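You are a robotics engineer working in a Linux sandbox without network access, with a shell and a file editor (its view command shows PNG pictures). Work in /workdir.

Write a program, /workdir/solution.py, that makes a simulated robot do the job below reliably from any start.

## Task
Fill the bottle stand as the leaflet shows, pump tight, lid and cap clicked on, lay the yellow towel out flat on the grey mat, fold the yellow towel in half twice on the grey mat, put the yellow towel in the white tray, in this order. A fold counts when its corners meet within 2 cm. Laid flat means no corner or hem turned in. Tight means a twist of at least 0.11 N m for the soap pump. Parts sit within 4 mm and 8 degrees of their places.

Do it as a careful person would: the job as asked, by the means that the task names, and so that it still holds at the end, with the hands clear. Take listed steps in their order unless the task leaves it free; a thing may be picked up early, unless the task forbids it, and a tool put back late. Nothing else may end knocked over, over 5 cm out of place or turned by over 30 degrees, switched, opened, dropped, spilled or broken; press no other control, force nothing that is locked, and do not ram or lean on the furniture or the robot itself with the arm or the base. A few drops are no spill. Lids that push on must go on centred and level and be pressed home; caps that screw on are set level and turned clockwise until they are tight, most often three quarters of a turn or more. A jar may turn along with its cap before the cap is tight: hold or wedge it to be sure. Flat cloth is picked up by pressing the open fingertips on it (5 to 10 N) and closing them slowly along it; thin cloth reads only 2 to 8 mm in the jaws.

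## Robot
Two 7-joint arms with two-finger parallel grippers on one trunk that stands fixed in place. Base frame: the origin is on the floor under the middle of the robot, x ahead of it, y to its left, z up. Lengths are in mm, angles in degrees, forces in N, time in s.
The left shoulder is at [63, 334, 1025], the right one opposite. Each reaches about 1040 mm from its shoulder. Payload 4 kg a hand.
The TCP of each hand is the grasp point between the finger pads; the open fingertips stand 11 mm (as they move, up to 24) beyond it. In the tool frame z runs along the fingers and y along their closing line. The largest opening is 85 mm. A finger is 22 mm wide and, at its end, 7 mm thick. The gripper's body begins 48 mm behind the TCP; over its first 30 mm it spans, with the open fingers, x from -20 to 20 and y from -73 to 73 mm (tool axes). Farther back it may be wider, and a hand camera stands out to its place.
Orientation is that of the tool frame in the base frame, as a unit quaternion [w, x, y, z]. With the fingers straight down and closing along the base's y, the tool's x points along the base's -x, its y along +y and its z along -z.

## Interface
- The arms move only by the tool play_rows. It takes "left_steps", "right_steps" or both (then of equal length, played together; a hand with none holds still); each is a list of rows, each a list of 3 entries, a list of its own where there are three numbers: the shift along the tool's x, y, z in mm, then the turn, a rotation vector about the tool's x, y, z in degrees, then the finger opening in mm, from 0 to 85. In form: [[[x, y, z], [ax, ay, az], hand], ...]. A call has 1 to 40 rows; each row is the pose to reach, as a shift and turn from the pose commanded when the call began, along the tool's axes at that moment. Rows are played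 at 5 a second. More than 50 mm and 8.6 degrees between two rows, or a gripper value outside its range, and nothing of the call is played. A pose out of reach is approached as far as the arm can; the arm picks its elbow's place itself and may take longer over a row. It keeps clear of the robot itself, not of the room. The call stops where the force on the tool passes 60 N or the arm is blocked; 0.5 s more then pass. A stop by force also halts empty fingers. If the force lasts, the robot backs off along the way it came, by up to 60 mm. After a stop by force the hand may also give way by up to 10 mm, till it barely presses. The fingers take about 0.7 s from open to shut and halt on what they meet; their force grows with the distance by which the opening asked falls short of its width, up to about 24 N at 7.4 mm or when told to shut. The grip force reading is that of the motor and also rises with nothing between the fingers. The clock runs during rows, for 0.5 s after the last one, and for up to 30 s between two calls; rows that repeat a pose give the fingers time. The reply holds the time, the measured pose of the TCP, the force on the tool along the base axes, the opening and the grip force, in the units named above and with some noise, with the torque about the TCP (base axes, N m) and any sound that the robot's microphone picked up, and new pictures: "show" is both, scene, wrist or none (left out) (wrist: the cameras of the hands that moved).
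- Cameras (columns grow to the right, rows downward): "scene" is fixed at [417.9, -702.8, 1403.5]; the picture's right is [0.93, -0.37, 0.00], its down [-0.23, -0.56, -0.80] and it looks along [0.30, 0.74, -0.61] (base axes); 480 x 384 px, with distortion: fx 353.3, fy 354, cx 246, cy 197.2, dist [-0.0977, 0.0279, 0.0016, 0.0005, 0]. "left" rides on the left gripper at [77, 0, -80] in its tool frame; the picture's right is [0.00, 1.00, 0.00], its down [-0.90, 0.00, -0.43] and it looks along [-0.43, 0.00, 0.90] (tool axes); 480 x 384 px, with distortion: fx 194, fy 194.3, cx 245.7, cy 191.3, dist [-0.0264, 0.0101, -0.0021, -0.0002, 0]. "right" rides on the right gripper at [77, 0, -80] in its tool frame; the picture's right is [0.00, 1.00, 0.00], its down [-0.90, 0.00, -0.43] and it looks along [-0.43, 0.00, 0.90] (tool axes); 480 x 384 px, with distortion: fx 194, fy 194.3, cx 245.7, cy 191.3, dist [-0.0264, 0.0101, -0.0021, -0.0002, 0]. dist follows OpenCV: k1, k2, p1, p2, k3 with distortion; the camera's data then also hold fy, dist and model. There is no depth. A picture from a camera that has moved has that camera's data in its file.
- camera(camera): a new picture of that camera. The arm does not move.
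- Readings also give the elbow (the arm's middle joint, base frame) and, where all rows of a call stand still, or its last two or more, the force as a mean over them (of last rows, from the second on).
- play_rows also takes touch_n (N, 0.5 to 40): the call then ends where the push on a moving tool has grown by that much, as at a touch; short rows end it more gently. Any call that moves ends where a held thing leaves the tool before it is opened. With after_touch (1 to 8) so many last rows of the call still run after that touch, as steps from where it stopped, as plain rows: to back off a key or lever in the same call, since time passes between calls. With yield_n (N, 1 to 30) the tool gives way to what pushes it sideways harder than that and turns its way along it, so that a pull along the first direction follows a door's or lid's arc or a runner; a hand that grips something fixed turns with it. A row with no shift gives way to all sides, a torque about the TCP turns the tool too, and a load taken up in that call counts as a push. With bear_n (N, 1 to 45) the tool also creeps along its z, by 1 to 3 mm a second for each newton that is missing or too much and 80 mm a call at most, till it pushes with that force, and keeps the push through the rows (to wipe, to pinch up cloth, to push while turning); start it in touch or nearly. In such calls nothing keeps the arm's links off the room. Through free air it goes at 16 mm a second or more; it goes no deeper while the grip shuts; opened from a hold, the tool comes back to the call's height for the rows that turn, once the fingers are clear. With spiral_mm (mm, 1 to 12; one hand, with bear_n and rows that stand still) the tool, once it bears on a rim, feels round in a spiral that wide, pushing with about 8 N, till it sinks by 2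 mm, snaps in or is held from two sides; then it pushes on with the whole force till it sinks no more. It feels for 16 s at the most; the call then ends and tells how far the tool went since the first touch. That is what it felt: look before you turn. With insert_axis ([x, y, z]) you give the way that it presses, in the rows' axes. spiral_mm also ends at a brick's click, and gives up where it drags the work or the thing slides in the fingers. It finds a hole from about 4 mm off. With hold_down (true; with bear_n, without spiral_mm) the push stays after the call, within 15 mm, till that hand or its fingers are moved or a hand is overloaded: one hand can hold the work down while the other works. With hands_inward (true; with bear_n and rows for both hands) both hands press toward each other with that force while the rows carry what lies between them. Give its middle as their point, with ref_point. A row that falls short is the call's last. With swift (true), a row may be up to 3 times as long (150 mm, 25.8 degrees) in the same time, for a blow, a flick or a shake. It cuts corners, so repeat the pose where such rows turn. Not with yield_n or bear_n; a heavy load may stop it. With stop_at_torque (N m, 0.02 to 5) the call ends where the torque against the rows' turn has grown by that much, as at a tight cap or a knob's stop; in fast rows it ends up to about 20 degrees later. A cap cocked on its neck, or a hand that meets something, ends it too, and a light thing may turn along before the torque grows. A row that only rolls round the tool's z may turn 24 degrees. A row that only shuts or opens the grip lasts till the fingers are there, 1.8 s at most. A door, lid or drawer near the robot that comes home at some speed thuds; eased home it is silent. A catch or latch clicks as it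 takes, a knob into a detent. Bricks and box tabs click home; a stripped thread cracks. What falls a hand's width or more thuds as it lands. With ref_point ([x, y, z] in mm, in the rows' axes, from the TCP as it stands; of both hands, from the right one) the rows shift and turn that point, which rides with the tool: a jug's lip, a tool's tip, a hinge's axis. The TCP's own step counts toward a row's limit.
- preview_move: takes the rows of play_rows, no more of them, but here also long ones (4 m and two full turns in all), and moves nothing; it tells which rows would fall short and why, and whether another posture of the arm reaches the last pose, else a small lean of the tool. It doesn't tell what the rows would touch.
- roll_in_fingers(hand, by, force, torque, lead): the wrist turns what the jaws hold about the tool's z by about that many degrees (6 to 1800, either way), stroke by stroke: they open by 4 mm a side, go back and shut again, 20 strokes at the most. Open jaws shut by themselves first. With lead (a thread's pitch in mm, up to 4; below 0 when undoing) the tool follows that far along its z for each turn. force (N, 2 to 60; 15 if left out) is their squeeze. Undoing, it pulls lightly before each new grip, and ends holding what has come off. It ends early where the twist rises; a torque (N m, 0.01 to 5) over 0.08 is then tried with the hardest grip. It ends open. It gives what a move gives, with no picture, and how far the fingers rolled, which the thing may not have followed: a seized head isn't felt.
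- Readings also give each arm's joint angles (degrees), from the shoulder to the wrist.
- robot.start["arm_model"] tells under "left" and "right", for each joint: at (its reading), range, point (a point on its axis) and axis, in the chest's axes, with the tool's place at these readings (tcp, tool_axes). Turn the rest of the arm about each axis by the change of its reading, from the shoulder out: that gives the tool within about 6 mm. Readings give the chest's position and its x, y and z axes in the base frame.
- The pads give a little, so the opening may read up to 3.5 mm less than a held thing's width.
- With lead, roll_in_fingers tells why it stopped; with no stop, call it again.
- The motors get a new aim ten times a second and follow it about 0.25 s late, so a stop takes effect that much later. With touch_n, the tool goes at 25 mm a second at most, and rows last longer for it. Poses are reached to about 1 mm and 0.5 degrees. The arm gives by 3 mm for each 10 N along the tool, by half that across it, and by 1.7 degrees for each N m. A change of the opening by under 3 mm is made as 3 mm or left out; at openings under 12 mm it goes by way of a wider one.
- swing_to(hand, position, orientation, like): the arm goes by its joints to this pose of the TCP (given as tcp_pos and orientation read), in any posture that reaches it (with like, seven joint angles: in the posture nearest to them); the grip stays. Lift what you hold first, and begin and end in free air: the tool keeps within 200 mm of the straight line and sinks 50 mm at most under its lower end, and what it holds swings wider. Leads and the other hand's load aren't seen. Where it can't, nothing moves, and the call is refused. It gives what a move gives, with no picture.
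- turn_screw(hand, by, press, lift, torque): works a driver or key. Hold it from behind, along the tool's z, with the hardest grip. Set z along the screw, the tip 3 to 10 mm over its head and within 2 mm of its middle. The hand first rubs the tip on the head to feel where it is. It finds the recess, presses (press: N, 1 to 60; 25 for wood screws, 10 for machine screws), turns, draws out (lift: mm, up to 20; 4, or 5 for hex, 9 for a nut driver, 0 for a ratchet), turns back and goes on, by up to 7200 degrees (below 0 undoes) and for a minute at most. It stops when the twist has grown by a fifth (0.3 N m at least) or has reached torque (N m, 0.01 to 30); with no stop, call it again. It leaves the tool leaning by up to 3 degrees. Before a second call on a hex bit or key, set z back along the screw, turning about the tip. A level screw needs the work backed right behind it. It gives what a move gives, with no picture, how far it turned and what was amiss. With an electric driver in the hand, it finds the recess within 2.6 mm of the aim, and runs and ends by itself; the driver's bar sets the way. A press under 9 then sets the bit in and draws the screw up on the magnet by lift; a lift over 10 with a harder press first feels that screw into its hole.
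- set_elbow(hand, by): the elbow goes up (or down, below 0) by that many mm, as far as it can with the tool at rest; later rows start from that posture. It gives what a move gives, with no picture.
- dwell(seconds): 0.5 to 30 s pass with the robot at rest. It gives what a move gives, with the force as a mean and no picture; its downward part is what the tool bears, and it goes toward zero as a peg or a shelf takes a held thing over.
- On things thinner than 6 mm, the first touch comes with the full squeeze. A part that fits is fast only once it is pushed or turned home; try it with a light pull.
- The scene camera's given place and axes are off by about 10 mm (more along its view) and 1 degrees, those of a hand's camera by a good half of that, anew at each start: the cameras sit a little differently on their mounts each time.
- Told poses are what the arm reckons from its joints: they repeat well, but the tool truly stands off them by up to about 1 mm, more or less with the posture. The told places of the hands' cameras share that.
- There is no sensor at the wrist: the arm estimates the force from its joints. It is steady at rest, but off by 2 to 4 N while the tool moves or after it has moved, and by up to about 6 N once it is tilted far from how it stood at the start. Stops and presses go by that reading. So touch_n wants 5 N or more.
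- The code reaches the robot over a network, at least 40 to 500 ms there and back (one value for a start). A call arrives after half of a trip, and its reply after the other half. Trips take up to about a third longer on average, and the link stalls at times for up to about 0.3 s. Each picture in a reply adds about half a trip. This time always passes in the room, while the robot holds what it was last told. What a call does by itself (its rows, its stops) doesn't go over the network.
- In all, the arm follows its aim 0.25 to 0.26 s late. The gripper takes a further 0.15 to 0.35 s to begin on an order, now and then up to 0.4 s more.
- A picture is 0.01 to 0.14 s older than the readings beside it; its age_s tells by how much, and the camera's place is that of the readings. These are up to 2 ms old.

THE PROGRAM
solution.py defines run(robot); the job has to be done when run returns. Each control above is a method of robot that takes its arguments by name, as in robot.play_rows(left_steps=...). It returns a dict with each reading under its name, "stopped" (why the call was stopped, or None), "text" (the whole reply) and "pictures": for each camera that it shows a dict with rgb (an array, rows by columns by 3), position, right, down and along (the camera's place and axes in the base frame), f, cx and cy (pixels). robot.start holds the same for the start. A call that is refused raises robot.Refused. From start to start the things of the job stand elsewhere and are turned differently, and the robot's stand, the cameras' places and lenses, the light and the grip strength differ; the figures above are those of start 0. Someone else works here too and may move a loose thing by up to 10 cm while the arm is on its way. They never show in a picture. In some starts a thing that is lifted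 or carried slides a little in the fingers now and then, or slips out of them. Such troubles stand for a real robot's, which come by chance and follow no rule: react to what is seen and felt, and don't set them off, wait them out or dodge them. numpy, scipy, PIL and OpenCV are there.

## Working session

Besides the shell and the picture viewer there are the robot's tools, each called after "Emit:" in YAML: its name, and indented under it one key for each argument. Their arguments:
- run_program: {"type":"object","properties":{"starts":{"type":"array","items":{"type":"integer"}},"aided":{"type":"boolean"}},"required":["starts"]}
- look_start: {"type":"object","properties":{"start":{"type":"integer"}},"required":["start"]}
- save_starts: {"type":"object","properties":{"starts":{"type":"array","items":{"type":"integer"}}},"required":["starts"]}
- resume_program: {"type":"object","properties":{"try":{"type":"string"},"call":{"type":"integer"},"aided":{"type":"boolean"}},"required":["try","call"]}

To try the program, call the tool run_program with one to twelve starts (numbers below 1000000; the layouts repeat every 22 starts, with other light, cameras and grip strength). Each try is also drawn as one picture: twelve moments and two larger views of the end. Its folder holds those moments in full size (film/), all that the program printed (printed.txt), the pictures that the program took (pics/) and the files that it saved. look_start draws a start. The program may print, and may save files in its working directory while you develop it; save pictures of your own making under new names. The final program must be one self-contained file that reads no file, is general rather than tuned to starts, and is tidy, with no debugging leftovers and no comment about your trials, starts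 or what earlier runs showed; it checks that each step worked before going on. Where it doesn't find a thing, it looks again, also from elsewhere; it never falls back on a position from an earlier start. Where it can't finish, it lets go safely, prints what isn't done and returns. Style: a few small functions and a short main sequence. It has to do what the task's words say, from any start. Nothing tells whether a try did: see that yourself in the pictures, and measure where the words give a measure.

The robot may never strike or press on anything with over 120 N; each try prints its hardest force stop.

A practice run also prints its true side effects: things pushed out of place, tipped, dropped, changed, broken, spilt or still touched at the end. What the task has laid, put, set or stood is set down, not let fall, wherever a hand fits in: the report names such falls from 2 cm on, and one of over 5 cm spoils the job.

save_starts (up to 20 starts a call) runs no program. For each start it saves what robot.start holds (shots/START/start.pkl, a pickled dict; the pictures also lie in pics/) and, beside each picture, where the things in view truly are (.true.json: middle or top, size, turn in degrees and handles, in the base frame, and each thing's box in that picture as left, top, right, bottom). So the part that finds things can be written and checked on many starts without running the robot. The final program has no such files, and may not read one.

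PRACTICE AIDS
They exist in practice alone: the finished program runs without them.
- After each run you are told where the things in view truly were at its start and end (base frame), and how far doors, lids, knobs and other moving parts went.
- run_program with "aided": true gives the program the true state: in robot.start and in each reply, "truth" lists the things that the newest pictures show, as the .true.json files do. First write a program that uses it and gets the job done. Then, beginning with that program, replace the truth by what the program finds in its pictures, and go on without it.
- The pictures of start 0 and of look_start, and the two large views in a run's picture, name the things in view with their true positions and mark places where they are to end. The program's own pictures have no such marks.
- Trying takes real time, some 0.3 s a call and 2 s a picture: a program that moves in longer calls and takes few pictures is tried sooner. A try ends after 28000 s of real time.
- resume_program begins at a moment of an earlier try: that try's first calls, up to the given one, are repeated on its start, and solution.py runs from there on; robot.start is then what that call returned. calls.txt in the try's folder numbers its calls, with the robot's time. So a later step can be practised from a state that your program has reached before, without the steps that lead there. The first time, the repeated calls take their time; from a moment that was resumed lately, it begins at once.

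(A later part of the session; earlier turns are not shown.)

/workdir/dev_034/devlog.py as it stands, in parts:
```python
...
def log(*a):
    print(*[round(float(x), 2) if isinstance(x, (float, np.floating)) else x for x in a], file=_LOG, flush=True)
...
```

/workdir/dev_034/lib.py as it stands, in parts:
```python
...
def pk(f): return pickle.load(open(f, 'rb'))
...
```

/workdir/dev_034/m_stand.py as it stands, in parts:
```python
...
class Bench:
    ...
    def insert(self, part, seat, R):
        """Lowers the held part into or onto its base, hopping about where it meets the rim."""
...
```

```bash
cd /workdir && cat tools/acts.py | head -40; for s in 5 10 13 16 18 21 25 32 35 54; do python3 tools/acts.py 035 $s 2>&1 | cut -c1-200; done
```

```text
import sys,glob,re
# acts.py RUN starts : each opening action with its widths
for st in sys.argv[2].split(','):
    print('==',st); out=''
    for l in open(f'/workdir/runs/{sys.argv[1]}_start{st}/log.txt'):
        if l.startswith('SEEN'):
            p=l.split()
            if out: print(out,'->',p[3],'#'+p[1])
            out=''; last=p[3]+' #'+p[1]
        if l.startswith('PLAN') and l.split()[1] in('lay','drag','unfold'): out=last+' '+l.split()[1]+' '+l.split()[2]+' '+(','.join(re.findall(r"\('\w+', (-?\d+), (\w)",l)[k][1] for k in range(l.count("('"))) if 'unfold' not in l else '')
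        if out and l.startswith('PINCH'): out+=' P'+'/'.join(x.split(': ')[1] for x in l.strip()[7:-1].split(', '))
        if out and l.startswith('HELD'): out+=' H'+'/'.join(x.split(',')[0] for x in l.split('(')[1:])
        if out and l.startswith('STRETCH'): out+=' S'+l.split()[1]+l.split()[2][0]
        if out and l.startswith('TROUBLE'): out+=' !'+l[30:75].strip()
== 5
0.41 #39 drag 1.12 F P4.3 H4.3 -> 0.80 #50
0.80 #50 lay 2.53 T,T P6.8/4.3 H6.5/4.3 S4.79F H4.0/4.3 -> 1.03 #67
0.22 #143 unfold 0.45  P7.9 H7.6 -> 0.51 #155
0.51 #155 lay 4.1 T,T P4.9/6.5 P0.0 P4.3 H4.9/4.3 S3F H4.3/4.0 -> 0.46 #182
0.46 #182 lay 4.09 T,T P4.3/8.8 P4.9 H4.3/4.9 S3F H4.3/4.9 -> 0.40 #204
0.40 #204 lay 1.34 T,T P2.0/5.6 P2.0 P2.0 P2.0 !d in row 14 (right hand): the held thing left -> 0.25 #235
0.25 #235 lay 1.37 T,T P4.3/2.3 H4.3/2.3 S45.0F H4.3/2.3 -> 0.44 #252
0.44 #252 drag 0.95 T P4.3 H4.3 -> 0.71 #264
== 10
0.38 #39 drag 1.07 F P4.8 H4.8 -> 0.99 #51
0.99 #51 lay 2.57 T,T P4.0/4.4 H4.0/4.0 S4.28F H4.0/4.0 -> 1.02 #68
0.21 #141 unfold 0.39  P13.6 P2.9 P0.0 P0.0 -> 0.16 #166
0.16 #166 unfold 0.39  P13.6 P10.8 H9.9 -> 0.28 #183
0.28 #183 unfold 0.49  P4.8 P0.0 P0.0 P0.0 -> 0.28 #208
0.28 #208 drag 0.55 F P9.9 H9.7 -> 0.24 #220
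0.24 #220 drag 0.67 T P14.7 P10.3 P36.1 P0.0 !towel -> 0.27 #245
0.27 #245 drag 0.99 T P3.3 H3.3 -> 0.41 #257
0.41 #257 lay 0.94 T,T P4.4/6.4 P3.5 H4.4/3.3 S45T H4.4/3.3 -> 0.43 #279
0.43 #279 lay 1.01 T,T P7.7/9.2 P5.9 P5.9 H5.9/3.3 S45F H5.3/2.9 -> 0.34 #306
0.34 #306 drag 0.14 F P4.4 H4.0 -> 0.29 #318
== 13
0.37 #39 drag 1.09 F P4.1 H4.1 -> 1.00 #51
0.51 #85 lay 3.88 T,T P6.5/6.8 P3.2 P3.2 H2.7/3.2 S3F H2.7/3.2 -> 0.78 #112
0.78 #112 lay 2.57 T,T P4.3/4.9 H4.3/4.3 S0.0F H4.3/4.3 -> 1.02 #129
0.52 #163 lay 3.89 T,T P10.0/4.3 P5.7 H5.7/4.3 S3F H5.1/4.3 -> 0.49 #185
0.49 #185 lay 3.89 T,T P4.3/4.1 H4.3/4.1 S3F H4.3/4.1 -> 0.81 #202
0.81 #202 lay 2.07 T,F P10.5/3.5 H6.5/3.5 S25.55T H6.5/3.5 -> 0.96 #219
== 16
0.37 #39 drag 1.08 F P3.8 H3.8 -> 0.75 #51
0.75 #51 lay 2.48 T,T P4.5/5.6 H4.5/5.6 S12.08F H3.8/5.6 -> 1.03 #68
0.52 #102 lay 3.9 T,T P3.8/6.3 H3.8/6.3 S3F H3.8/6.3 -> 0.44 #119
0.44 #119 lay 3.9 T,T P3.8/2.8 H3.8/2.8 S3F H3.8/2.8 -> 0.78 #136
0.78 #136 lay 2.19 F,F P3.5/0.0 P3.1 H3.5/3.1 S23.7T H3.5/3.1 -> 1.01 #157
== 18
0.43 #25 drag 1.13 F P4.0 H4.0 -> 0.98 #36
0.19 #108 unfold 0.46  P5.5 H5.2 -> 0.50 #119
0.50 #119 lay 3.84 T,T P7.6/0.0 P4.3 P0.0 P0.0 P0.0 !towel -> 0.47 #153
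0.47 #153 lay 1.15 T,F P8.4/7.6 H3.6/6.5 S45T H3.6/6.5 -> 0.44 #170
0.44 #170 lay 2.03 T,F P4.3/6.5 P6.8 P4.8 H4.3/4.3 S45.0T H4.3/4.0 -> 0.83 #197
0.83 #197 lay 1.14 T,T P6.0/4.0 H6.0/4.0 S45T H6.0/4.0 -> 0.97 #214
0.97 #214 lay 1.19 F,T P6.0/4.3 H4.8/4.3 S45T H4.8/4.3 -> 0.71 #231
== 21
0.38 #25 drag 0.96 F P3.9 H3.9 -> 0.99 #36
0.97 #58 lay 2.43 F,T P3.9/3.9 H3.9/3.9 S6.16F H3.9/3.9 -> 1.03 #75
0.52 #107 lay 3.99 F,T P5.9/6.2 P3.9 H3.9/6.2 S3F H3.9/6.2 -> 0.48 #129
0.48 #129 lay 4.0 F,T P4.3/5.9 H4.3/5.9 S3F H4.3/5.9 -> 0.47 #146
0.47 #146 lay 4.0 F,T P3.1/6.6 P2.7 H2.7/2.7 S3F H2.7/2.7 -> 0.95 #168
0.95 #168 lay 2.28 F,T P4.3/6.2 H3.9/3.5 S16.83F H3.9/3.5 -> 0.98 #185
0.52 #220 lay 3.99 F,T P4.3/4.3 H3.9/4.3 S3F H3.9/4.3 -> 0.85 #237
== 25
0.41 #39 drag 1.09 F P3.9 H3.9 -> 0.99 #51
0.51 #85 lay 3.89 T,T P6.7/7.3 P3.9 P3.1 H3.6/3.1 S3F H3.6/3.1 -> 0.81 #112
0.81 #112 lay 1.93 T,F P4.5/3.6 H4.5/3.6 S45.0F H4.5/3.6 -> 1.02 #129
1.02 #129 lay 2.37 T,T P3.6/3.9 H3.6/3.9 S13.47F H3.6/3.9 -> 1.03 #146
== 32
0.37 #39 drag 1.11 F P3.6 H3.6 -> 1.00 #51
0.20 #124 unfold 0.4  P13.1 P2.5 P0.0 P0.0 -> 0.18 #151
0.18 #151 unfold 0.4  P8.4 H7.2 -> 0.26 #163
0.26 #163 unfold 0.49  P8.0 H7.6 -> 0.50 #174
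0.50 #174 lay 4.09 T,T P4.8/8.7 P6.5 P4.8 H4.4/4.8 S3F H4.4/4.8 -> 0.92 #201
0.92 #201 lay 2.48 T,T P4.0/5.5 H4.0/5.5 S11.47F H4.0/3.6 -> 1.03 #218
== 35
0.38 #39 drag 1.12 F P4.0 H4.0 -> 0.99 #51
0.22 #123 unfold 0.38  P8.8 H6.8 -> 0.51 #135
0.51 #135 lay 4.1 T,T P6.4/8.0 P2.0 P0.0 P2.8 P11.2 P3.6 H2.8/3.6 S3F H2.8/3.6 -> 0.36 #177
0.36 #177 drag 0.97 T P4.8 H4.4 -> 0.32 #189
0.32 #189 drag 0.95 T P4.4 H4.0 -> 0.45 #201
0.45 #201 lay 2.16 T,T P6.0/4.8 H6.0/3.6 S0.0F H6.0/3.2 -> 0.50 #217
0.50 #217 lay 2.25 T,T P6.0/4.8 H6.0/4.4 S8.15F H6.0/4.4 -> 0.49 #234
0.49 #234 lay 2.08 T,T P6.4/4.8 P5.2 H5.2/4.8 S13.12F H5.2/4.8 -> 0.48 #256
0.48 #256 lay 2.18 T,T P6.4/5.2 P6.0 H6.0/4.4 S16.96F H5.2/4.0 -> 0.48 #278
0.48 #278 lay 2.2 T,T P6.4/6.4 P5.2 P4.4 H4.8/4.0 S19.3F H4.8/4.0 -> 0.47 #305
0.47 #305 lay 2.05 T,T P6.4/6.4 P4.8 P2.8 H4.4/2.8 S31.41F H4.4/2.8 -> 0.48 #332
== 54
0.37 #39 drag 1.12 F P4.3 H4.3 -> 0.99 #51
0.51 #85 lay 3.88 T,T P4.3/11.9 P4.3 H4.3/4.3 S3F H4.3/4.3 -> 0.81 #107
0.81 #107 lay 2.58 T,T P4.3/5.3 H4.3/5.0 S0.0F H4.3/2.6 -> 1.02 #124
0.52 #158 lay 3.9 T,T P4.3/6.9 P4.3 H4.3/4.3 S3F H4.3/4.3 -> 0.90 #180
0.90 #180 lay 2.51 T,T P14.5/13.9 H14.5/13.9 S0.0F H6.9/13.5 -> 0.90 #197
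0.90 #197 lay 2.38 F,T P5.6/5.6 H5.6/5.6 S1.48F H5.3/5.6 -> 1.01 #214
```

```bash
cd /workdir && for s in 3 10 32 5 18 35; do echo == $s; awk '/^PLAN unfold/{f=1} f&&/^(PLAN (unfold|lay|drag)|SHUT|HELD|SEEN)/{print}' runs/035_start$s/log.txt | cut -c1-110 | head -26; done
```

```text
== 3
PLAN unfold 0.39 0.31 ['right'] [[624.0, 232.0], [622.0, -68.0]]
SHUT 13.98 -3.24 12.2
SHUT 13.08 -5.98 3.8
SHUT 11.55 -3.75 0.0
SHUT 11.61 -1.65 0.0
SEEN 150 0.24 0.19 [[624, -190], [645, -195], [638, -202], [654, -186]] [(0.35, 7), (0.32, 90), (-0.01, 190), 
PLAN unfold 0.39 0.32 ['left'] [[629.0, 257.0], [628.0, -43.0]]
SHUT 14.34 -3.56 9.1
HELD {'left': (8.0, [-2.3, -2.7, 16.2])}
SEEN 162 0.26 0.26 [[625, 223], [666, 164], [655, 236], [632, 246]] [(0.79, 126), (0.74, 117), (0.63, 105), (0
PLAN unfold 0.48 0.39 ['left'] [[625.0, 214.0], [624.0, -86.0]]
SHUT 15.0 -3.03 7.3
HELD {'left': (6.3, [-2.0, 0.1, 6.3])}
SEEN 173 0.49 0.50 [[670, -78], [635, -68], [649, 234], [628, 235]] [(0.66, 2), (0.47, 118), (0.44, 126), (0.2
PLAN lay 4.1 0.39 [[626.0, 239.0], [629.0, -77.0]] [('left', 0, True, [571.0, 198.0, 775.0]), ('right', 0, Tru
SHUT 5.83 -2.06 4.9
SHUT 5.73 1.49 4.9
HELD {'left': (4.9, [0.2, -1.6, -0.7]), 'right': (3.8, [-0.7, 0.1, -1.6])}
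HELD {'left': (4.9, [-0.4, 1.2, 5.5]), 'right': (3.8, [-0.6, 0.1, 0.9])}
SEEN 190 0.47 0.48 [[522, 8], [544, -56], [552, 223], [533, 208]] [(0.86, 128), (0.83, 5), (0.68, 121), (0.24,
PLAN drag 0.94 0.4 [[678.0, 248.0]] [('left', -39, True, [576.0, 202.0, 775.0])]
SHUT 5.23 0.06 4.5
HELD {'left': (3.8, [-0.3, -1.7, 6.4])}
SEEN 202 0.35 0.34 [[721, -4], [756, 37], [571, 239], [620, 182]] [(0.67, 14), (0.5, 36), (0.44, 10), (0.3, 14
PLAN drag 0.56 0.38 [[702.0, -35.0]] [('right', 17, True, [575.0, 200.0, 775.0])]
SHUT 7.18 -0.22 6.6
== 10
PLAN unfold 0.39 0.31 ['right'] [[625.0, 231.0], [626.0, -69.0]]
SHUT 14.0 -3.36 14.1
SHUT 12.79 -5.78 3.3
SHUT 11.36 -4.07 0.0
SHUT 9.21 -1.88 0.0
SEEN 166 0.22 0.16 [[630, -188], [631, -185], [634, -180], [641, -177]] [(0.46, 135), (0.33, 183), (-1.6, 70),
PLAN unfold 0.39 0.31 ['right'] [[626.0, 219.0], [627.0, -81.0]]
SHUT 13.5 -3.5 14.3
SHUT 12.06 -5.78 11.2
HELD {'right': (9.9, [-1.3, -0.5, 6.7])}
SEEN 183 0.27 0.28 [[638, 214], [691, 195], [619, 221], [625, 225]] [(0.8, 149), (0.8, 145), (0.63, 91), (0.44
PLAN unfold 0.49 0.39 ['left'] [[625.0, 228.0], [626.0, -72.0]]
SHUT 14.13 -2.96 5.5
SHUT 10.3 -1.14 0.0
SHUT 2.2 -0.11 0.0
SHUT -0.1 0.13 0.0
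SEEN 208 0.26 0.28 [[652, 151], [708, 121], [638, 161], [642, 164]] [(0.75, 83), (0.71, 147), (0.65, 148), (0.
PLAN drag 0.55 0.38 [[781.0, 161.0]] [('left', -16, False, [578.0, 203.0, 775.0])]
SHUT 12.42 0.12 10.8
HELD {'left': (9.7, [0.3, -0.2, 17.0])}
SEEN 220 0.23 0.24 [[510, 254], [657, 224], [495, 236], [515, 244]] [(0.59, 130), (0.34, 4), (0.26, 108), (0.0
PLAN drag 0.67 0.4 [[619.0, 99.0]] [('left', -134, True, [578.0, 203.0, 775.0])]
SHUT 13.5 -0.54 28.4
SHUT 6.64 -3.27 36.7
SHUT 0.05 -5.31 36.3
SHUT 11.09 -8.36 4.4
== 32
PLAN unfold 0.4 0.32 ['left'] [[626.0, 232.0], [626.0, -68.0]]
SHUT 16.65 -3.06 14.4
SHUT 15.7 -5.59 2.9
SHUT 13.3 -3.77 0.0
SHUT 6.45 -1.2 0.0
SEEN 151 0.22 0.18 [[618, -171], [629, -178], [630, -173], [635, -169]] [(0.55, 88), (0.38, 135), (0.06, 194),
PLAN unfold 0.4 0.32 ['left'] [[626.0, 233.0], [626.0, -67.0]]
SHUT 17.17 -3.34 9.1
HELD {'left': (7.2, [-1.0, -2.0, 12.7])}
SEEN 163 0.25 0.26 [[632, 227], [678, 190], [620, 228], [626, 230]] [(0.83, 148), (0.45, 9), (0.22, 129), (0.1
PLAN unfold 0.49 0.39 ['left'] [[626.0, 235.0], [626.0, -65.0]]
SHUT 16.59 -3.1 8.0
HELD {'left': (7.6, [-1.6, 1.1, 6.8])}
SEEN 174 0.48 0.50 [[665, -77], [656, -87], [627, 226], [636, 234]] [(0.81, 141), (0.73, 4), (0.69, 131), (0.3
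PLAN lay 4.09 0.39 [[620.0, 222.0], [650.0, -78.0]] [('left', 6, True, [574.0, 191.0, 775.0]), ('right', 6, Tr
SHUT 7.71 -1.7 5.5
SHUT 6.46 1.96 9.1
SHUT 6.85 4.83 7.2
SHUT 7.11 7.14 4.8
HELD {'left': (4.4, [0.3, 1.0, 1.3]), 'right': (4.8, [0.7, -0.4, 1.6])}
HELD {'left': (4.4, [1.4, -0.5, 8.3]), 'right': (4.8, [0.7, -0.3, 3.6])}
SEEN 201 0.89 0.92 [[770, -68], [540, -64], [544, 239], [791, 244]] [(0.83, 1), (0.69, 36), (0.67, 3), (0.65, 
PLAN lay 2.48 0.4 [[541.0, 241.0], [541.0, -63.0]] [('left', 89, True, [584.0, 216.0, 775.0]), ('right', -91, 
SHUT 2.54 0.41 4.0
SHUT 3.5 -0.24 5.5
HELD {'left': (4.0, [0.4, 0.3, 0.4]), 'right': (5.5, [-0.3, 1.3, 2.1])}
== 5
PLAN unfold 0.45 0.39 ['right'] [[626.0, -255.0], [626.0, 45.0]]
SHUT 17.48 3.02 8.5
HELD {'right': (7.6, [-1.6, -0.6, 4.5])}
SEEN 155 0.51 0.51 [[636, -258], [634, -233], [660, 78], [651, 53]] [(0.81, 1), (0.72, 145), (0.6, 145), (0.52
PLAN lay 4.1 0.39 [[643.0, 64.0], [630.0, -258.0]] [('left', -2, True, [574.0, 20.0, 775.0]), ('right', -2, Tr
SHUT 6.11 -1.96 5.9
SHUT 6.28 1.71 6.8
SHUT 6.19 4.92 0.0
SHUT 6.15 2.86 4.9
HELD {'left': (4.9, [-2.7, -0.4, 1.9]), 'right': (4.3, [-0.2, -1.0, 0.7])}
HELD {'left': (4.3, [-0.2, 2.7, 4.4]), 'right': (4.0, [-2.3, -0.2, 7.3])}
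SEEN 182 0.45 0.46 [[541, -226], [541, -217], [559, 54], [721, -73]] [(0.89, 0), (0.84, 114), (0.72, 134), (0.
PLAN lay 4.09 0.39 [[571.0, 66.0], [548.0, -250.0]] [('left', -4, True, [574.0, 17.0, 775.0]), ('right', -4, T
SHUT 3.15 -1.96 4.3
SHUT 7.66 1.93 9.5
SHUT 9.08 5.02 6.5
HELD {'left': (4.3, [-3.5, 2.1, 2.2]), 'right': (4.9, [-1.7, -0.1, 0.0])}
HELD {'left': (4.3, [-1.2, 2.8, 5.7]), 'right': (4.9, [-1.2, 0.5, 8.8])}
SEEN 204 0.4 0.40 [[560, -257], [561, -211], [535, 23], [732, -77]] [(0.87, 1), (0.56, 98), (0.37, 128), (0.3,
PLAN lay 1.34 0.08 [[734.0, -77.0], [625.0, 64.0]] [('right', -50, True, [813.0, -175.0, 774.0]), ('left', 130
SHUT 6.64 -2.58 2.0
SHUT 3.52 2.24 5.6
SHUT 3.7 -0.61 2.3
SHUT 3.5 -0.71 2.3
SHUT 3.8 -0.46 2.3
SEEN 235 0.25 0.25 [[555, -143], [494, -8], [532, 69], [489, -4]] [(0.63, 96), (0.59, 2), (0.55, 2), (0.46, 81
== 18
PLAN unfold 0.46 0.39 ['right'] [[559.0, -326.0], [348.0, -539.0]]
SHUT 15.33 -3.43 6.0
HELD {'right': (5.2, [-0.2, 0.5, 5.6])}
SEEN 119 0.48 0.50 [[377, -511], [553, -344], [550, -344], [398, -514]] [(0.85, 3), (0.36, 138), (0.33, 154), 
PLAN lay 3.84 0.26 [[543.0, -346.0], [314.0, -525.0]] [('left', -53, True, [323.0, -500.0, 773.0]), ('right', 
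SHUT 9.38 -1.84 7.6
SHUT 7.16 2.22 0.0
SHUT 9.19 -4.49 4.3
SHUT 4.05 0.07 0.0
SHUT 4.25 0.11 0.0
SHUT 4.05 0.17 0.0
SEEN 153 0.46 0.47 [[402, -495], [535, -346], [544, -343], [415, -500]] [(0.73, 2), (0.38, 139), (0.36, 154), 
PLAN lay 1.15 0.04 [[542.0, -342.0], [361.0, -475.0]] [('right', 36, True, [642.0, -482.0, 775.0]), ('left', -
SHUT 5.95 0.47 8.4
SHUT 15.66 0.2 8.4
HELD {'right': (3.6, [0.5, 0.1, -0.3]), 'left': (6.5, [4.4, -2.4, -0.8])}
HELD {'right': (3.6, [-1.1, 1.0, 0.6]), 'left': (6.5, [1.2, -1.6, 9.3])}
SEEN 170 0.44 0.44 [[513, -314], [671, -467], [556, -382], [509, -354]] [(0.91, 4), (0.71, 110), (0.35, 124), 
PLAN lay 2.03 0.05 [[671.0, -472.0], [513.0, -281.0]] [('right', -141, True, [641.0, -466.0, 775.0]), ('left',
SHUT 3.94 -2.44 4.8
SHUT 7.64 -0.4 6.8
SHUT 7.97 -0.46 7.2
SHUT 8.21 -0.42 4.8
HELD {'right': (4.3, [2.0, 1.2, 0.3]), 'left': (4.3, [2.6, -1.5, -1.3])}
HELD {'right': (4.3, [0.7, 0.9, 0.7]), 'left': (4.0, [1.6, 0.9, 0.5])}
SEEN 197 0.8 0.83 [[510, -258], [681, -461], [481, -654], [330, -472]] [(0.9, 4), (0.7, 4), (0.54, 3), (0.49, 
== 35
PLAN unfold 0.38 0.31 ['right'] [[626.0, 233.0], [626.0, -67.0]]
SHUT 12.19 -3.65 10.0
HELD {'right': (6.8, [-2.8, -1.7, 4.3])}
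SEEN 135 0.5 0.51 [[649, -4], [671, -59], [625, 220], [628, 248]] [(0.8, 139), (0.76, 143), (-0.09, 9), (-0.32
PLAN lay 4.1 0.39 [[634.0, 247.0], [650.0, -45.0]] [('left', 3, True, [574.0, 187.0, 775.0]), ('right', 3, Tru
SHUT 5.97 -1.94 8.0
SHUT 6.16 1.62 8.4
SHUT 5.79 -4.47 2.0
SHUT 5.33 -2.98 0.0
SHUT 4.98 -0.44 2.8
SHUT 6.3 4.14 11.2
SHUT 6.86 7.58 4.0
HELD {'left': (2.8, [0.1, -0.4, -1.3]), 'right': (3.6, [-0.5, -0.5, -0.6])}
HELD {'left': (2.8, [-0.5, 0.7, 6.8]), 'right': (3.6, [-0.5, 0.6, 2.0])}
SEEN 177 0.37 0.36 [[575, 2], [550, -30], [535, 146], [553, 192]] [(0.88, 100), (0.79, 139), (0.56, 5), (0.27,
PLAN drag 0.97 0.4 [[648.0, 225.0]] [('left', -15, True, [579.0, 202.0, 775.0])]
SHUT 7.49 0.2 6.0
HELD {'left': (4.4, [-1.5, -0.4, 11.9])}
SEEN 189 0.34 0.32 [[769, 87], [741, 92], [570, 233], [606, 238]] [(0.9, 3), (0.26, 47), (0.2, 38), (0.12, 153
PLAN drag 0.95 0.37 [[772.0, 87.0]] [('left', -50, True, [579.0, 202.0, 775.0])]
SHUT 6.09 -0.37 4.4
HELD {'left': (4.0, [1.8, 0.6, 4.8])}
SEEN 201 0.45 0.45 [[560, 237], [621, 69], [867, -31], [596, 90]] [(0.74, 3), (0.49, 6), (0.46, 5), (0.08, 116
PLAN lay 2.16 0.22 [[600.0, 95.0], [871.0, -31.0]] [('left', 66, True, [574.0, 190.0, 775.0]), ('right', 68, T
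SHUT 6.08 -1.65 6.8
SHUT 11.96 2.44 4.8
```

```bash
cd /workdir && ls runs/035_start10/pics | tr '\n' ' ' | sed 's/[0-9]*_[a-z]*.json//g; s/[0-9]*_[a-z]*.true.json//g' | tr -s ' ' | cut -c1-1500; grep -n "TRAY" runs/035_start10/log.txt | cut -c1-150; cat tools/ortho.py | head -30
```

```text
 000_left.png 000_right.png 000_scene.png 006_right.png 009_right.png 011_right.png 014_right.png 016_right.png 024_left.png 027_left.png 029_left.png 032_left.png 034_left.png 044_right.png 046_right.png 049_right.png 051_right.png 065_left.png 067_left.png 087_left.png 090_left.png 092_left.png 094_right.png 097_left.png 099_right.png 116_left.png 118_left.png 121_left.png 124_right.png 137_right.png 139_right.png 142_right.png 151_left.png 153_left.png 166_right.png 168_right.png 170_right.png 172_right.png 174_right.png 200_right.png 202_right.png 219_left.png 221_left.png 246_left.png 248_left.png 259_left.png 261_left.png 286_left.png 288_left.png 299_left.png 301_left.png 323_left.png 325_left.png 351_left.png 353_left.png 364_left.png 366_left.png 
38:TRAY 35 [ 644.2 -244.   739.2] 0.02 ([645.0, -245.0, 752.0], -90.0)
145:TRAY 112 [ 644.6 -246.   739.2] -0.08 ([645.0, -245.0, 752.0], -90.0)
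159:TRAY 122 [ 645.2 -242.8  739.2] 0.05 ([645.0, -245.0, 752.0], -90.0)
178:TRAY 135 [ 644.2 -244.5  739.2] 0.05 ([645.0, -245.0, 752.0], -90.0)
import sys, glob, cv2, numpy as np
sys.path.insert(0, '/workdir/dev')
from lib import *
ns = load('geometry', 'motion', 'view', 'things', 'stand', 'towel'); ns['log'] = lambda *a: None
def V(f):
    d = pk(f); return view_of(ns, f, d['mount'], d['gain'])
def pair(run, n):
    fs = sorted(glob.glob(f'/workdir/runs/{run}/v/*.pkl'), key=lambda f: int(f.split('/')[-1].split('_')[0])); i = next(k for k, f in enumerate(fs) if int(f.split('/')[-1].split('_')[0]) == n)
    return [V(f) for f in fs[i - 1:i + 1]]
def towel(v): return next((t for t in v.truth or [] if t['name'] == 'yellow towel'), None)
def scene(run, z=747):
    st = int(run.split('start')[1]) % 22; T = shot(st)[1]; tr = T['white tray']; m = T['grey mat']; m = m.get('centre') or m['top']
    return ns['frame']((m[0], m[1], z), -45 if st in (18, 21) else 0), ns['frame']((tr.get('centre') or tr['top']), tr['yaw'])
def cloth_of(run, n, z=747):
    vs = pair(run, n); return ns['Cloth'](vs, *scene(run, z)), vs
def ortho(run, n, size=250, pitch=1.25, z=747, text=''):
    cl, vs = cloth_of(run, n, z); t = towel(vs[1]) or towel(vs[0])
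    c = cl.middle if cl.area > 3000 else np.array(t['centre'])
    F = ns['frame']((c[0], c[1], z), ns['heading'](cl.plane.R[:, 0])); g = F.grid(size, pitch)[::-1, ::-1]
    v = max(vs, key=lambda v: v.shows(cl.ring).sum())
    im = np.clip(v.colours(g), 0, 255).astype(np.uint8)[..., ::-1].copy()
    P = lambda p: tuple(int(x) for x in ((size - F.local(np.array(p, float))[[1, 0]]) / pitch))
    if t:
        for k, p in enumerate(t['own_corners']): cv2.circle(im, P(p), 2, (0, 0, 255), -1); cv2.putText(im, str(k), P(p), 0, 0.5, (0, 0, 255), 1)
    for k in cl.corners[:5] if size > 150 else []:
        if k.score > 0: cv2.circle(im, P(k.p), 6, (255, 100, 0), 1); cv2.putText(im, f'{k.score:.1f}', P(k.p - k.inward * 22 + F.R @ (-5, 12, 0)), 0, 0.4, (255, 255, 255), 1)
    if os.environ.get('E'):
        for e in sorted(cl.edges(), key=lambda e: -e.score)[:4]:
            cv2.line(im, P(e.ends[0]), P(e.ends[1]), (255, 0, 255), 1); cv2.putText(im, f'{e.score:.2f}', P(e.ends.mean(0) + e.inward * 20), 0, 0.45, (160, 0, 0), 1)
    cv2.putText(im, f"{run.split('start')[1]}:{n} o={t and t['lies_open']} a={cl.area / 292 / 312:.2f} {text}", (3, 12), 0, 0.45, (0, 255, 255), 1)
```

```bash
cd /workdir && python3 tools/ortho.py /tmp/a.png 4 240 1.2 035 10:135 10:166 10:183 10:208 3:150 3:162 3:173 3:190 35:135 35:177 35:217 35:256 2>&1 | tail -3; ls runs/035_start10/v | tr '\n' ' '
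```

```text
004_right.pkl 006_right.pkl 008_right.pkl 010_right.pkl 012_right.pkl 018_left.pkl 020_left.pkl 022_left.pkl 024_left.pkl 026_left.pkl 033_right.pkl 035_right.pkl 037_right.pkl 039_right.pkl 049_left.pkl 051_left.pkl 066_left.pkl 068_left.pkl 070_left.pkl 072_right.pkl 074_left.pkl 076_right.pkl 090_left.pkl 092_left.pkl 094_left.pkl 097_right.pkl 108_right.pkl 110_right.pkl 112_right.pkl 120_left.pkl 122_left.pkl 133_right.pkl 135_right.pkl 137_right.pkl 139_right.pkl 141_right.pkl 164_right.pkl 166_right.pkl 181_left.pkl 183_left.pkl 206_left.pkl 208_left.pkl 218_left.pkl 220_left.pkl 243_left.pkl 245_left.pkl 255_left.pkl 257_left.pkl 277_left.pkl 279_left.pkl 304_left.pkl 306_left.pkl 316_left.pkl 318_left.pkl 
```

View /tmp/a.png

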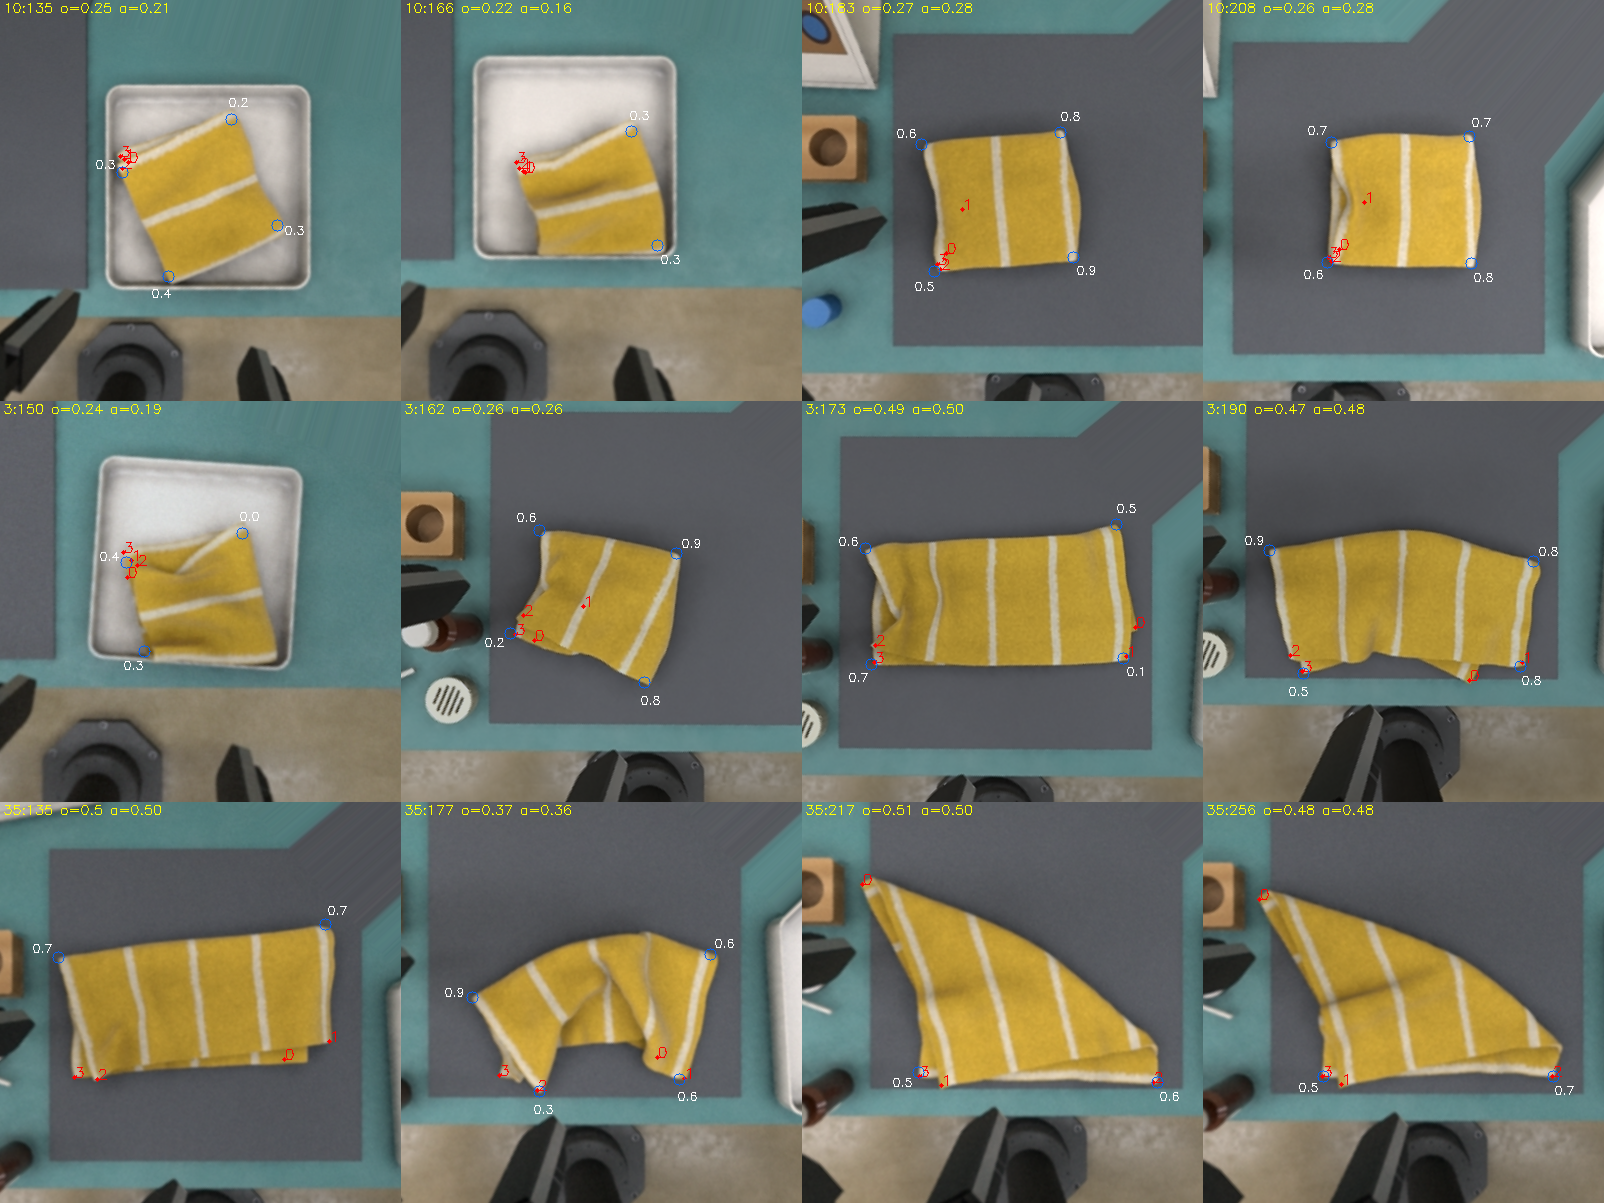

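```bash
cd /workdir && python3 tools/ortho.py /tmp/a.png 4 240 1.3 035 13:112 13:202 25:112 54:107 54:180 21:237 16:136 32:201 21:168 54:197 18:214 18:231 2>&1 | tail -3
```

```text
(no output)
```

View /tmp/a.png

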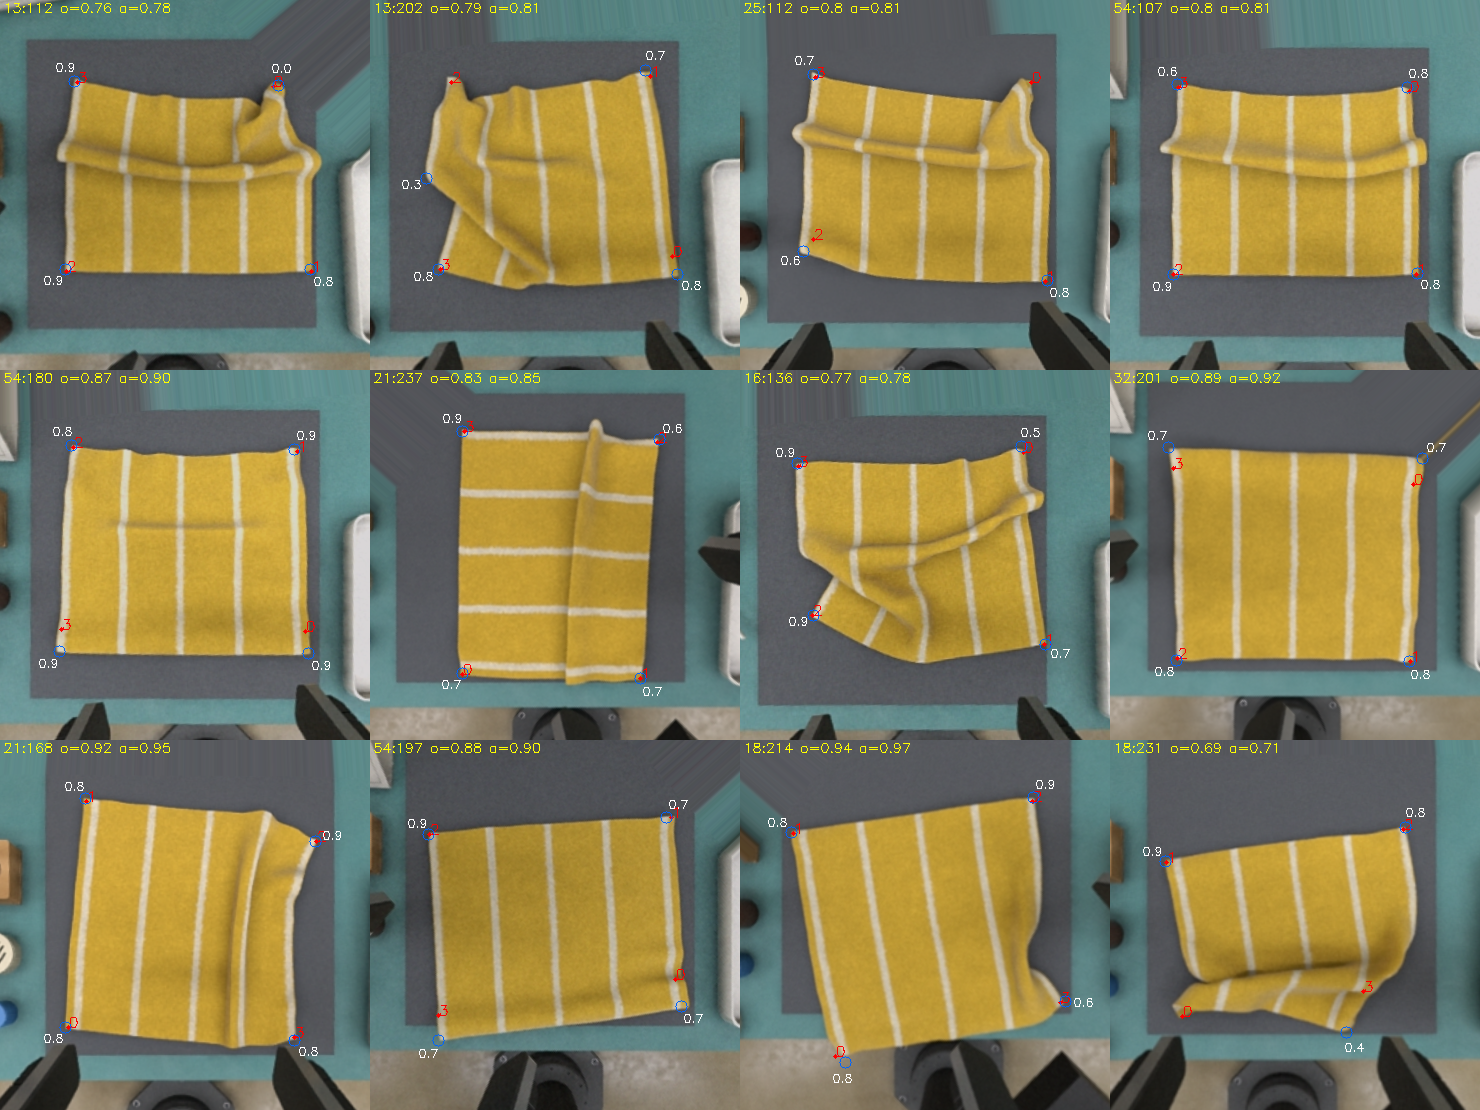

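```bash
cd /workdir && for r in 031 032 033 034 035; do for s in 18 21 43 5; do f=runs/${r}_start$s/log.txt; [ -f $f ] && { echo "-- $r $s"; grep "^PLAN fold.*left.*right" $f | cut -c1-130; python3 tools/fb.py $r $s | grep " F1" | cut -c1-130; }; done; done; grep "^PLAN fold.*left.*right" runs/035_start3/log.txt runs/035_start13/log.txt | cut -c1-170
```

```text
-- 031 18
-- 031 21
PLAN fold 0.1 -134.84 [('left', -45, 8, 0, 25), ('right', -46, 0, 0, 0)]
-- 031 5
PLAN fold 0.33 1.92 [('left', 92, 0, 0, 18), ('right', 90, 0, 0, 10)]
-- 032 18
-- 032 21
PLAN fold 0.13 -136.11 [('left', -46, 8, 0, 25), ('right', -47, 0, 0, 0)]
PLAN fold -0.1 -131.59 [('left', -42, 8, 0, 31), ('right', -43, 0, 0, 0)]
PLAN fold -0.12 -131.47 [('left', -41, 8, 0, 31), ('right', -43, 0, 0, 0)]
PLAN fold -0.12 -131.7 [('left', -42, 8, 0, 31), ('right', -43, 0, 0, 0)]
PLAN fold -0.12 -131.57 [('left', -42, 8, 0, 31), ('right', -42, 0, 0, 0)]
PLAN fold -0.11 -131.47 [('left', -41, 8, 0, 31), ('right', -43, 0, 0, 0)]
-- 032 5
PLAN fold 0.33 2.6 [('left', 93, 0, 0, 18), ('right', 91, 0, 0, 8)]
-- 033 18
-- 033 21
-- 033 5
-- 034 18
PLAN fold 0.26 -134.88 [('left', -44, 9, 20, 27), ('right', -46, 4, 20, 0)]
-- 034 21
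PLAN fold 0.12 -136.46 [('left', -46, 9, 20, 25), ('right', -48, 4, 20, 0)]
  F1 R #114 t278 w5.1/3.9 h5.1/3.9 aim[-2,4] res[[57,37],[11,33]] got[[8,14],[1,11]] fix[-46,-6] .29 
-- 034 5
PLAN fold 0.33 1.58 [('left', 92, 0, 0, 18), ('right', 91, 0, 0, 8)]
  F1 N #96 t223 w6.8/4.3 h4.3/4.3 aim[-2,4] res[[8,17],[-8,11]] got[[7,16],[-8,13]] fix[-3,7] .53 L.50 L.44 L.44 L.46 L.42 D.31 D!
-- 035 18
PLAN fold 0.22 -132.9 [('left', -43, 8, 0, 29), ('right', -44, 0, 0, 0)]
  F1 D #64 t140 w6.0/4.0 h5.5/4.0 aim[-4,10] res[[-2,16],[0,15]] got[[-2,18],[3,15]] fix[-1,6] .25 
-- 035 21
PLAN fold 0.1 -134.78 [('left', -45, 12, 0, 29), ('right', -47, 0, 0, 0)]
PLAN fold 0.03 -134.18 [('left', -44, 8, 0, 27), ('right', -46, 0, 0, 0)]
PLAN fold -0.05 -131.55 [('left', -42, 8, 0, 29), ('right', -48, 0, 0, 0)]
  F1 X #103 t233 w4.3/3.9 h2.7/3.9 aim[-4,10] res[[0,21],[-4,4]] got[[-2,21],[-5,3]] fix[-5,5] .52 L.48 L.47 L.95 L.98 .50 
  F1 X #216 t517 w3.5/3.9 h3.1/3.9 aim[-3,14] res[[-10,16],[-31,16]] got[[-10,14],[-29,16]] fix[-2,19] .52 L.85 TIME t=569.2
-- 035 5
PLAN fold 0.32 1.3 [('left', 91, 0, 0, 20), ('right', 91, 0, 0, 10)]
  F1 H #96 t220 w4.9/4.9 h4.9/4.9 aim[-4,10] res[[4,12],[-4,8]] got[[1,13],[4,8]] fix[-6,9] .27 
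runs/035_start3/log.txt:PLAN fold 0.33 -1.52 [('left', 88, 0, 0, 4), ('right', -92, 0, 0, 18)]
runs/035_start13/log.txt:PLAN fold 0.31 1.87 [('left', 92, 0, 0, 4), ('right', 93, 0, 0, 22)]
runs/035_start13/log.txt:PLAN fold 0.36 -6.89 [('left', 83, 0, 0, 8), ('right', 82, 0, 0, 10)]Traceback (most recent call last):
  File "/workdir/tools/fb.py", line 17, in <module>
    if l[1]=='1': b=np.array(d['before']); print(f"\n  F1 {d['v']} #{d['n']} t{d['t']:.0f} w{w} h{h} aim{f(d['aim'])} res{f((a[2:]-a[:2])[:,:2])} got{f(d['got'])} fix{f((a-b)[:2,0])}",end=' ')
                                                                                                           ~^^^^^^^
KeyError: 'aim'
Traceback (most recent call last):
  File "/workdir/tools/fb.py", line 17, in <module>
    if l[1]=='1': b=np.array(d['before']); print(f"\n  F1 {d['v']} #{d['n']} t{d['t']:.0f} w{w} h{h} aim{f(d['aim'])} res{f((a[2:]-a[:2])[:,:2])} got{f(d['got'])} fix{f((a-b)[:2,0])}",end=' ')
                                                                                                           ~^^^^^^^
KeyError: 'aim'
Traceback (most recent call last):
  File "/workdir/tools/fb.py", line 17, in <module>
    if l[1]=='1': b=np.array(d['before']); print(f"\n  F1 {d['v']} #{d['n']} t{d['t']:.0f} w{w} h{h} aim{f(d['aim'])} res{f((a[2:]-a[:2])[:,:2])} got{f(d['got'])} fix{f((a-b)[:2,0])}",end=' ')
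                                                                                                           ~^^^^^^^
KeyError: 'aim'
Traceback (most recent call last):
  File "/workdir/tools/fb.py", line 17, in <module>
    if l[1]=='1': b=np.array(d['before']); print(f"\n  F1 {d['v']} #{d['n']} t{d['t']:.0f} w{w} h{h} aim{f(d['aim'])} res{f((a[2:]-a[:2])[:,:2])} got{f(d['got'])} fix{f((a-b)[:2,0])}",end=' ')
                                                                                                           ~^^^^^^^
KeyError: 'aim'
```

```bash
cd /workdir && cat > /tmp/t.py <<'E'
import sys,glob,json,numpy as np
sys.path.insert(0,'dev')
from lib import *
for f in sorted(glob.glob('runs/035_start10/v/*.pkl'))[32:]:
    d=pk(f); t=[x for x in d.get('truth') or [] if x['name']=='white tray']
    print(f[-14:], [x.get('centre') or x.get('top') for x in t][:1])
for f in sorted(glob.glob('runs/035_start*/log.txt')):
    for l in open(f):
        if l.startswith('FQ'):
            d=json.loads(l[3:]); b,a=np.array(d['before']),np.array(d['after'])
            print(f[5:17], 'L1 moved', (a-b)[0,:2].round(1), 'L2', (a-b)[1,:2].round(1), [k for k in d])
E
python3 /tmp/t.py 2>&1 | cut -c1-200; cat dev/xt.py | head -120
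```

```text
/135_right.pkl [[645.0, -245.0, 744.0]]
/137_right.pkl [[645.0, -245.0, 744.0]]
/139_right.pkl [[645.0, -245.0, 744.0]]
/141_right.pkl [[645.0, -245.0, 744.0]]
/164_right.pkl [[645.0, -245.0, 744.0]]
/166_right.pkl [[645.0, -245.0, 744.0]]
v/181_left.pkl [[645.0, -245.0, 744.0]]
v/183_left.pkl [[645.0, -245.0, 744.0]]
v/206_left.pkl [[645.0, -245.0, 744.0]]
v/208_left.pkl [[645.0, -245.0, 744.0]]
v/218_left.pkl [[645.0, -245.0, 744.0]]
v/220_left.pkl [[645.0, -245.0, 744.0]]
v/243_left.pkl [[645.0, -245.0, 744.0]]
v/245_left.pkl [[645.0, -245.0, 744.0]]
v/255_left.pkl [[645.0, -245.0, 744.0]]
v/257_left.pkl [[645.0, -245.0, 744.0]]
v/277_left.pkl [[645.0, -245.0, 744.0]]
v/279_left.pkl [[645.0, -245.0, 744.0]]
v/304_left.pkl [[581.0, -161.0, 747.0]]
v/306_left.pkl [[581.0, -161.0, 747.0]]
v/316_left.pkl [[581.0, -161.0, 747.0]]
v/318_left.pkl [[581.0, -161.0, 747.0]]
Traceback (most recent call last):
  File "/tmp/t.py", line 11, in <module>
    print(f[5:17], 'L1 moved', (a-b)[0,:2].round(1), 'L2', (a-b)[1,:2].round(1), [k for k in d])
                                ~^~
TypeError: unsupported operand type(s) for -: 'int' and 'NoneType'

def tc(robot): return np.array(robot.T['yellow towel']['own_corners'])
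D = dict(until=1e9, passes=0)
def aided(f):
    return lambda W, *a: f(W, W.rig.robot, *a) if W.rig.robot.truth else None
spread = lambda c: round(float(norm(c[:, None, :2] - c[None, :, :2]).max()))
def local(origin, x, y):
    F = frame(at_height(origin, 744), heading(x)); s = np.sign(F.R[:, 1] @ y)
    return lambda p: (F.local(np.asarray(p)) * (1, s, 1)).round().astype(int)
@aided
def report_seen(W, robot, cloth):
    c = tc(robot); log('SEEN', robot.n, robot.T['yellow towel']['lies_open'], f'{cloth.area / 292 / 312:.2f}', c[:, :2].astype(int).tolist(),
                       [(round(float(k.score), 2), int(norm(c[:, :2] - k.p[:2]).min())) for k in cloth.corners[:5]])
    if W.rig.reply['time_s'] > D['until'] and (cloth.area > 0.62 * AREA or W.rig.reply['time_s'] > D['until'] + 150): raise TimeoutError
@aided
def report_before(W, robot, ahead): D['c0'], D['ahead'] = tc(robot), np.round(ahead, 1).tolist()
@aided
def report_half(W, robot, want, seen, ahead, aside):
    c0, c1 = D['c0'], tc(robot)
    L = local(want[:2].mean(0), want[0] + want[1] - want[2] - want[3], want[1] - want[0])
    l0 = L(c0); fix = sorted(np.argsort(l0[:, 0])[2:], key=lambda k: l0[k, 1]); mov = sorted(np.argsort(l0[:, 0])[:2], key=lambda k: l0[k, 1])
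    D['order'] = [fix[1], mov[1], mov[0], fix[0]]
    log('F1', json.dumps(dict(n=robot.n, t=W.rig.reply['time_s'], v=D['v'], before=L(c0[fix + mov]).tolist(), after=L(c1[fix + mov]).tolist(), aim=D['ahead'], got=np.round([ahead, aside]).T.tolist(),
                              quad=seen.round(1).tolist(), pics=D['looks'][-2:])))
    D['last'] = None
@aided
def report_quarter(W, robot, points):
    q, c = W.quarter, tc(robot)[D['order']]
    L = local(c[0], q[0] + q[1] - q[2] - q[3], q[0] - q[1]); there = abs(W.tray.local(q.mean(0))[:2]).max() < 100
    tag = 'T' if there else 'S' if points is None else 'Q'
    log('F' + tag, json.dumps(dict(n=robot.n, t=W.rig.reply['time_s'], v=D['v'], after=L(c).tolist(), before=D['last'], spread=spread(c), got=points and L(points)[:, :2].tolist(), seen=points and spread(np.array(points)),
                                   quad=q.round(1).tolist(), pics=D['looks'][-1:] if points else [], top=robot.T['yellow towel']['top_z'], off=W.tray.local(np.array(robot.T['yellow towel']['centre']))[:2].round().tolist())))
    D['last'] = L(c).tolist()
@aided
def report_tray(W, robot):
    k = robot.T.get('white tray'); log('TRAY', robot.n, W.tray.p, heading(W.tray.R[:, 0]), k and (k.get('centre'), k.get('yaw')))
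def report_pass(W): D['passes'] += 1
D['looks'] = []; D['v'] = '-'
_close = Laundry.close_view
def close_view(self, hand, point):
    view = _close(self, hand, point); D['looks'].append(self.rig.robot.n); return view
Laundry.close_view = close_view
def towel_only(robot, rig):
    mat, views = get_ready(rig); B = Bench(rig, mat, views)
    try: Laundry(rig, mat, [B.stand]).do_towel(); log('DONE', rig.reply['time_s'])
    except Trouble as e: log('FAILED', e)
    clear_hands(rig)
def run(robot):
    robot = Spy(robot); rig = robot.rig = Rig(robot)
    try: job(robot, rig)
    except TimeoutError: log('TIME')
    except Exception: log(traceback.format_exc())
```

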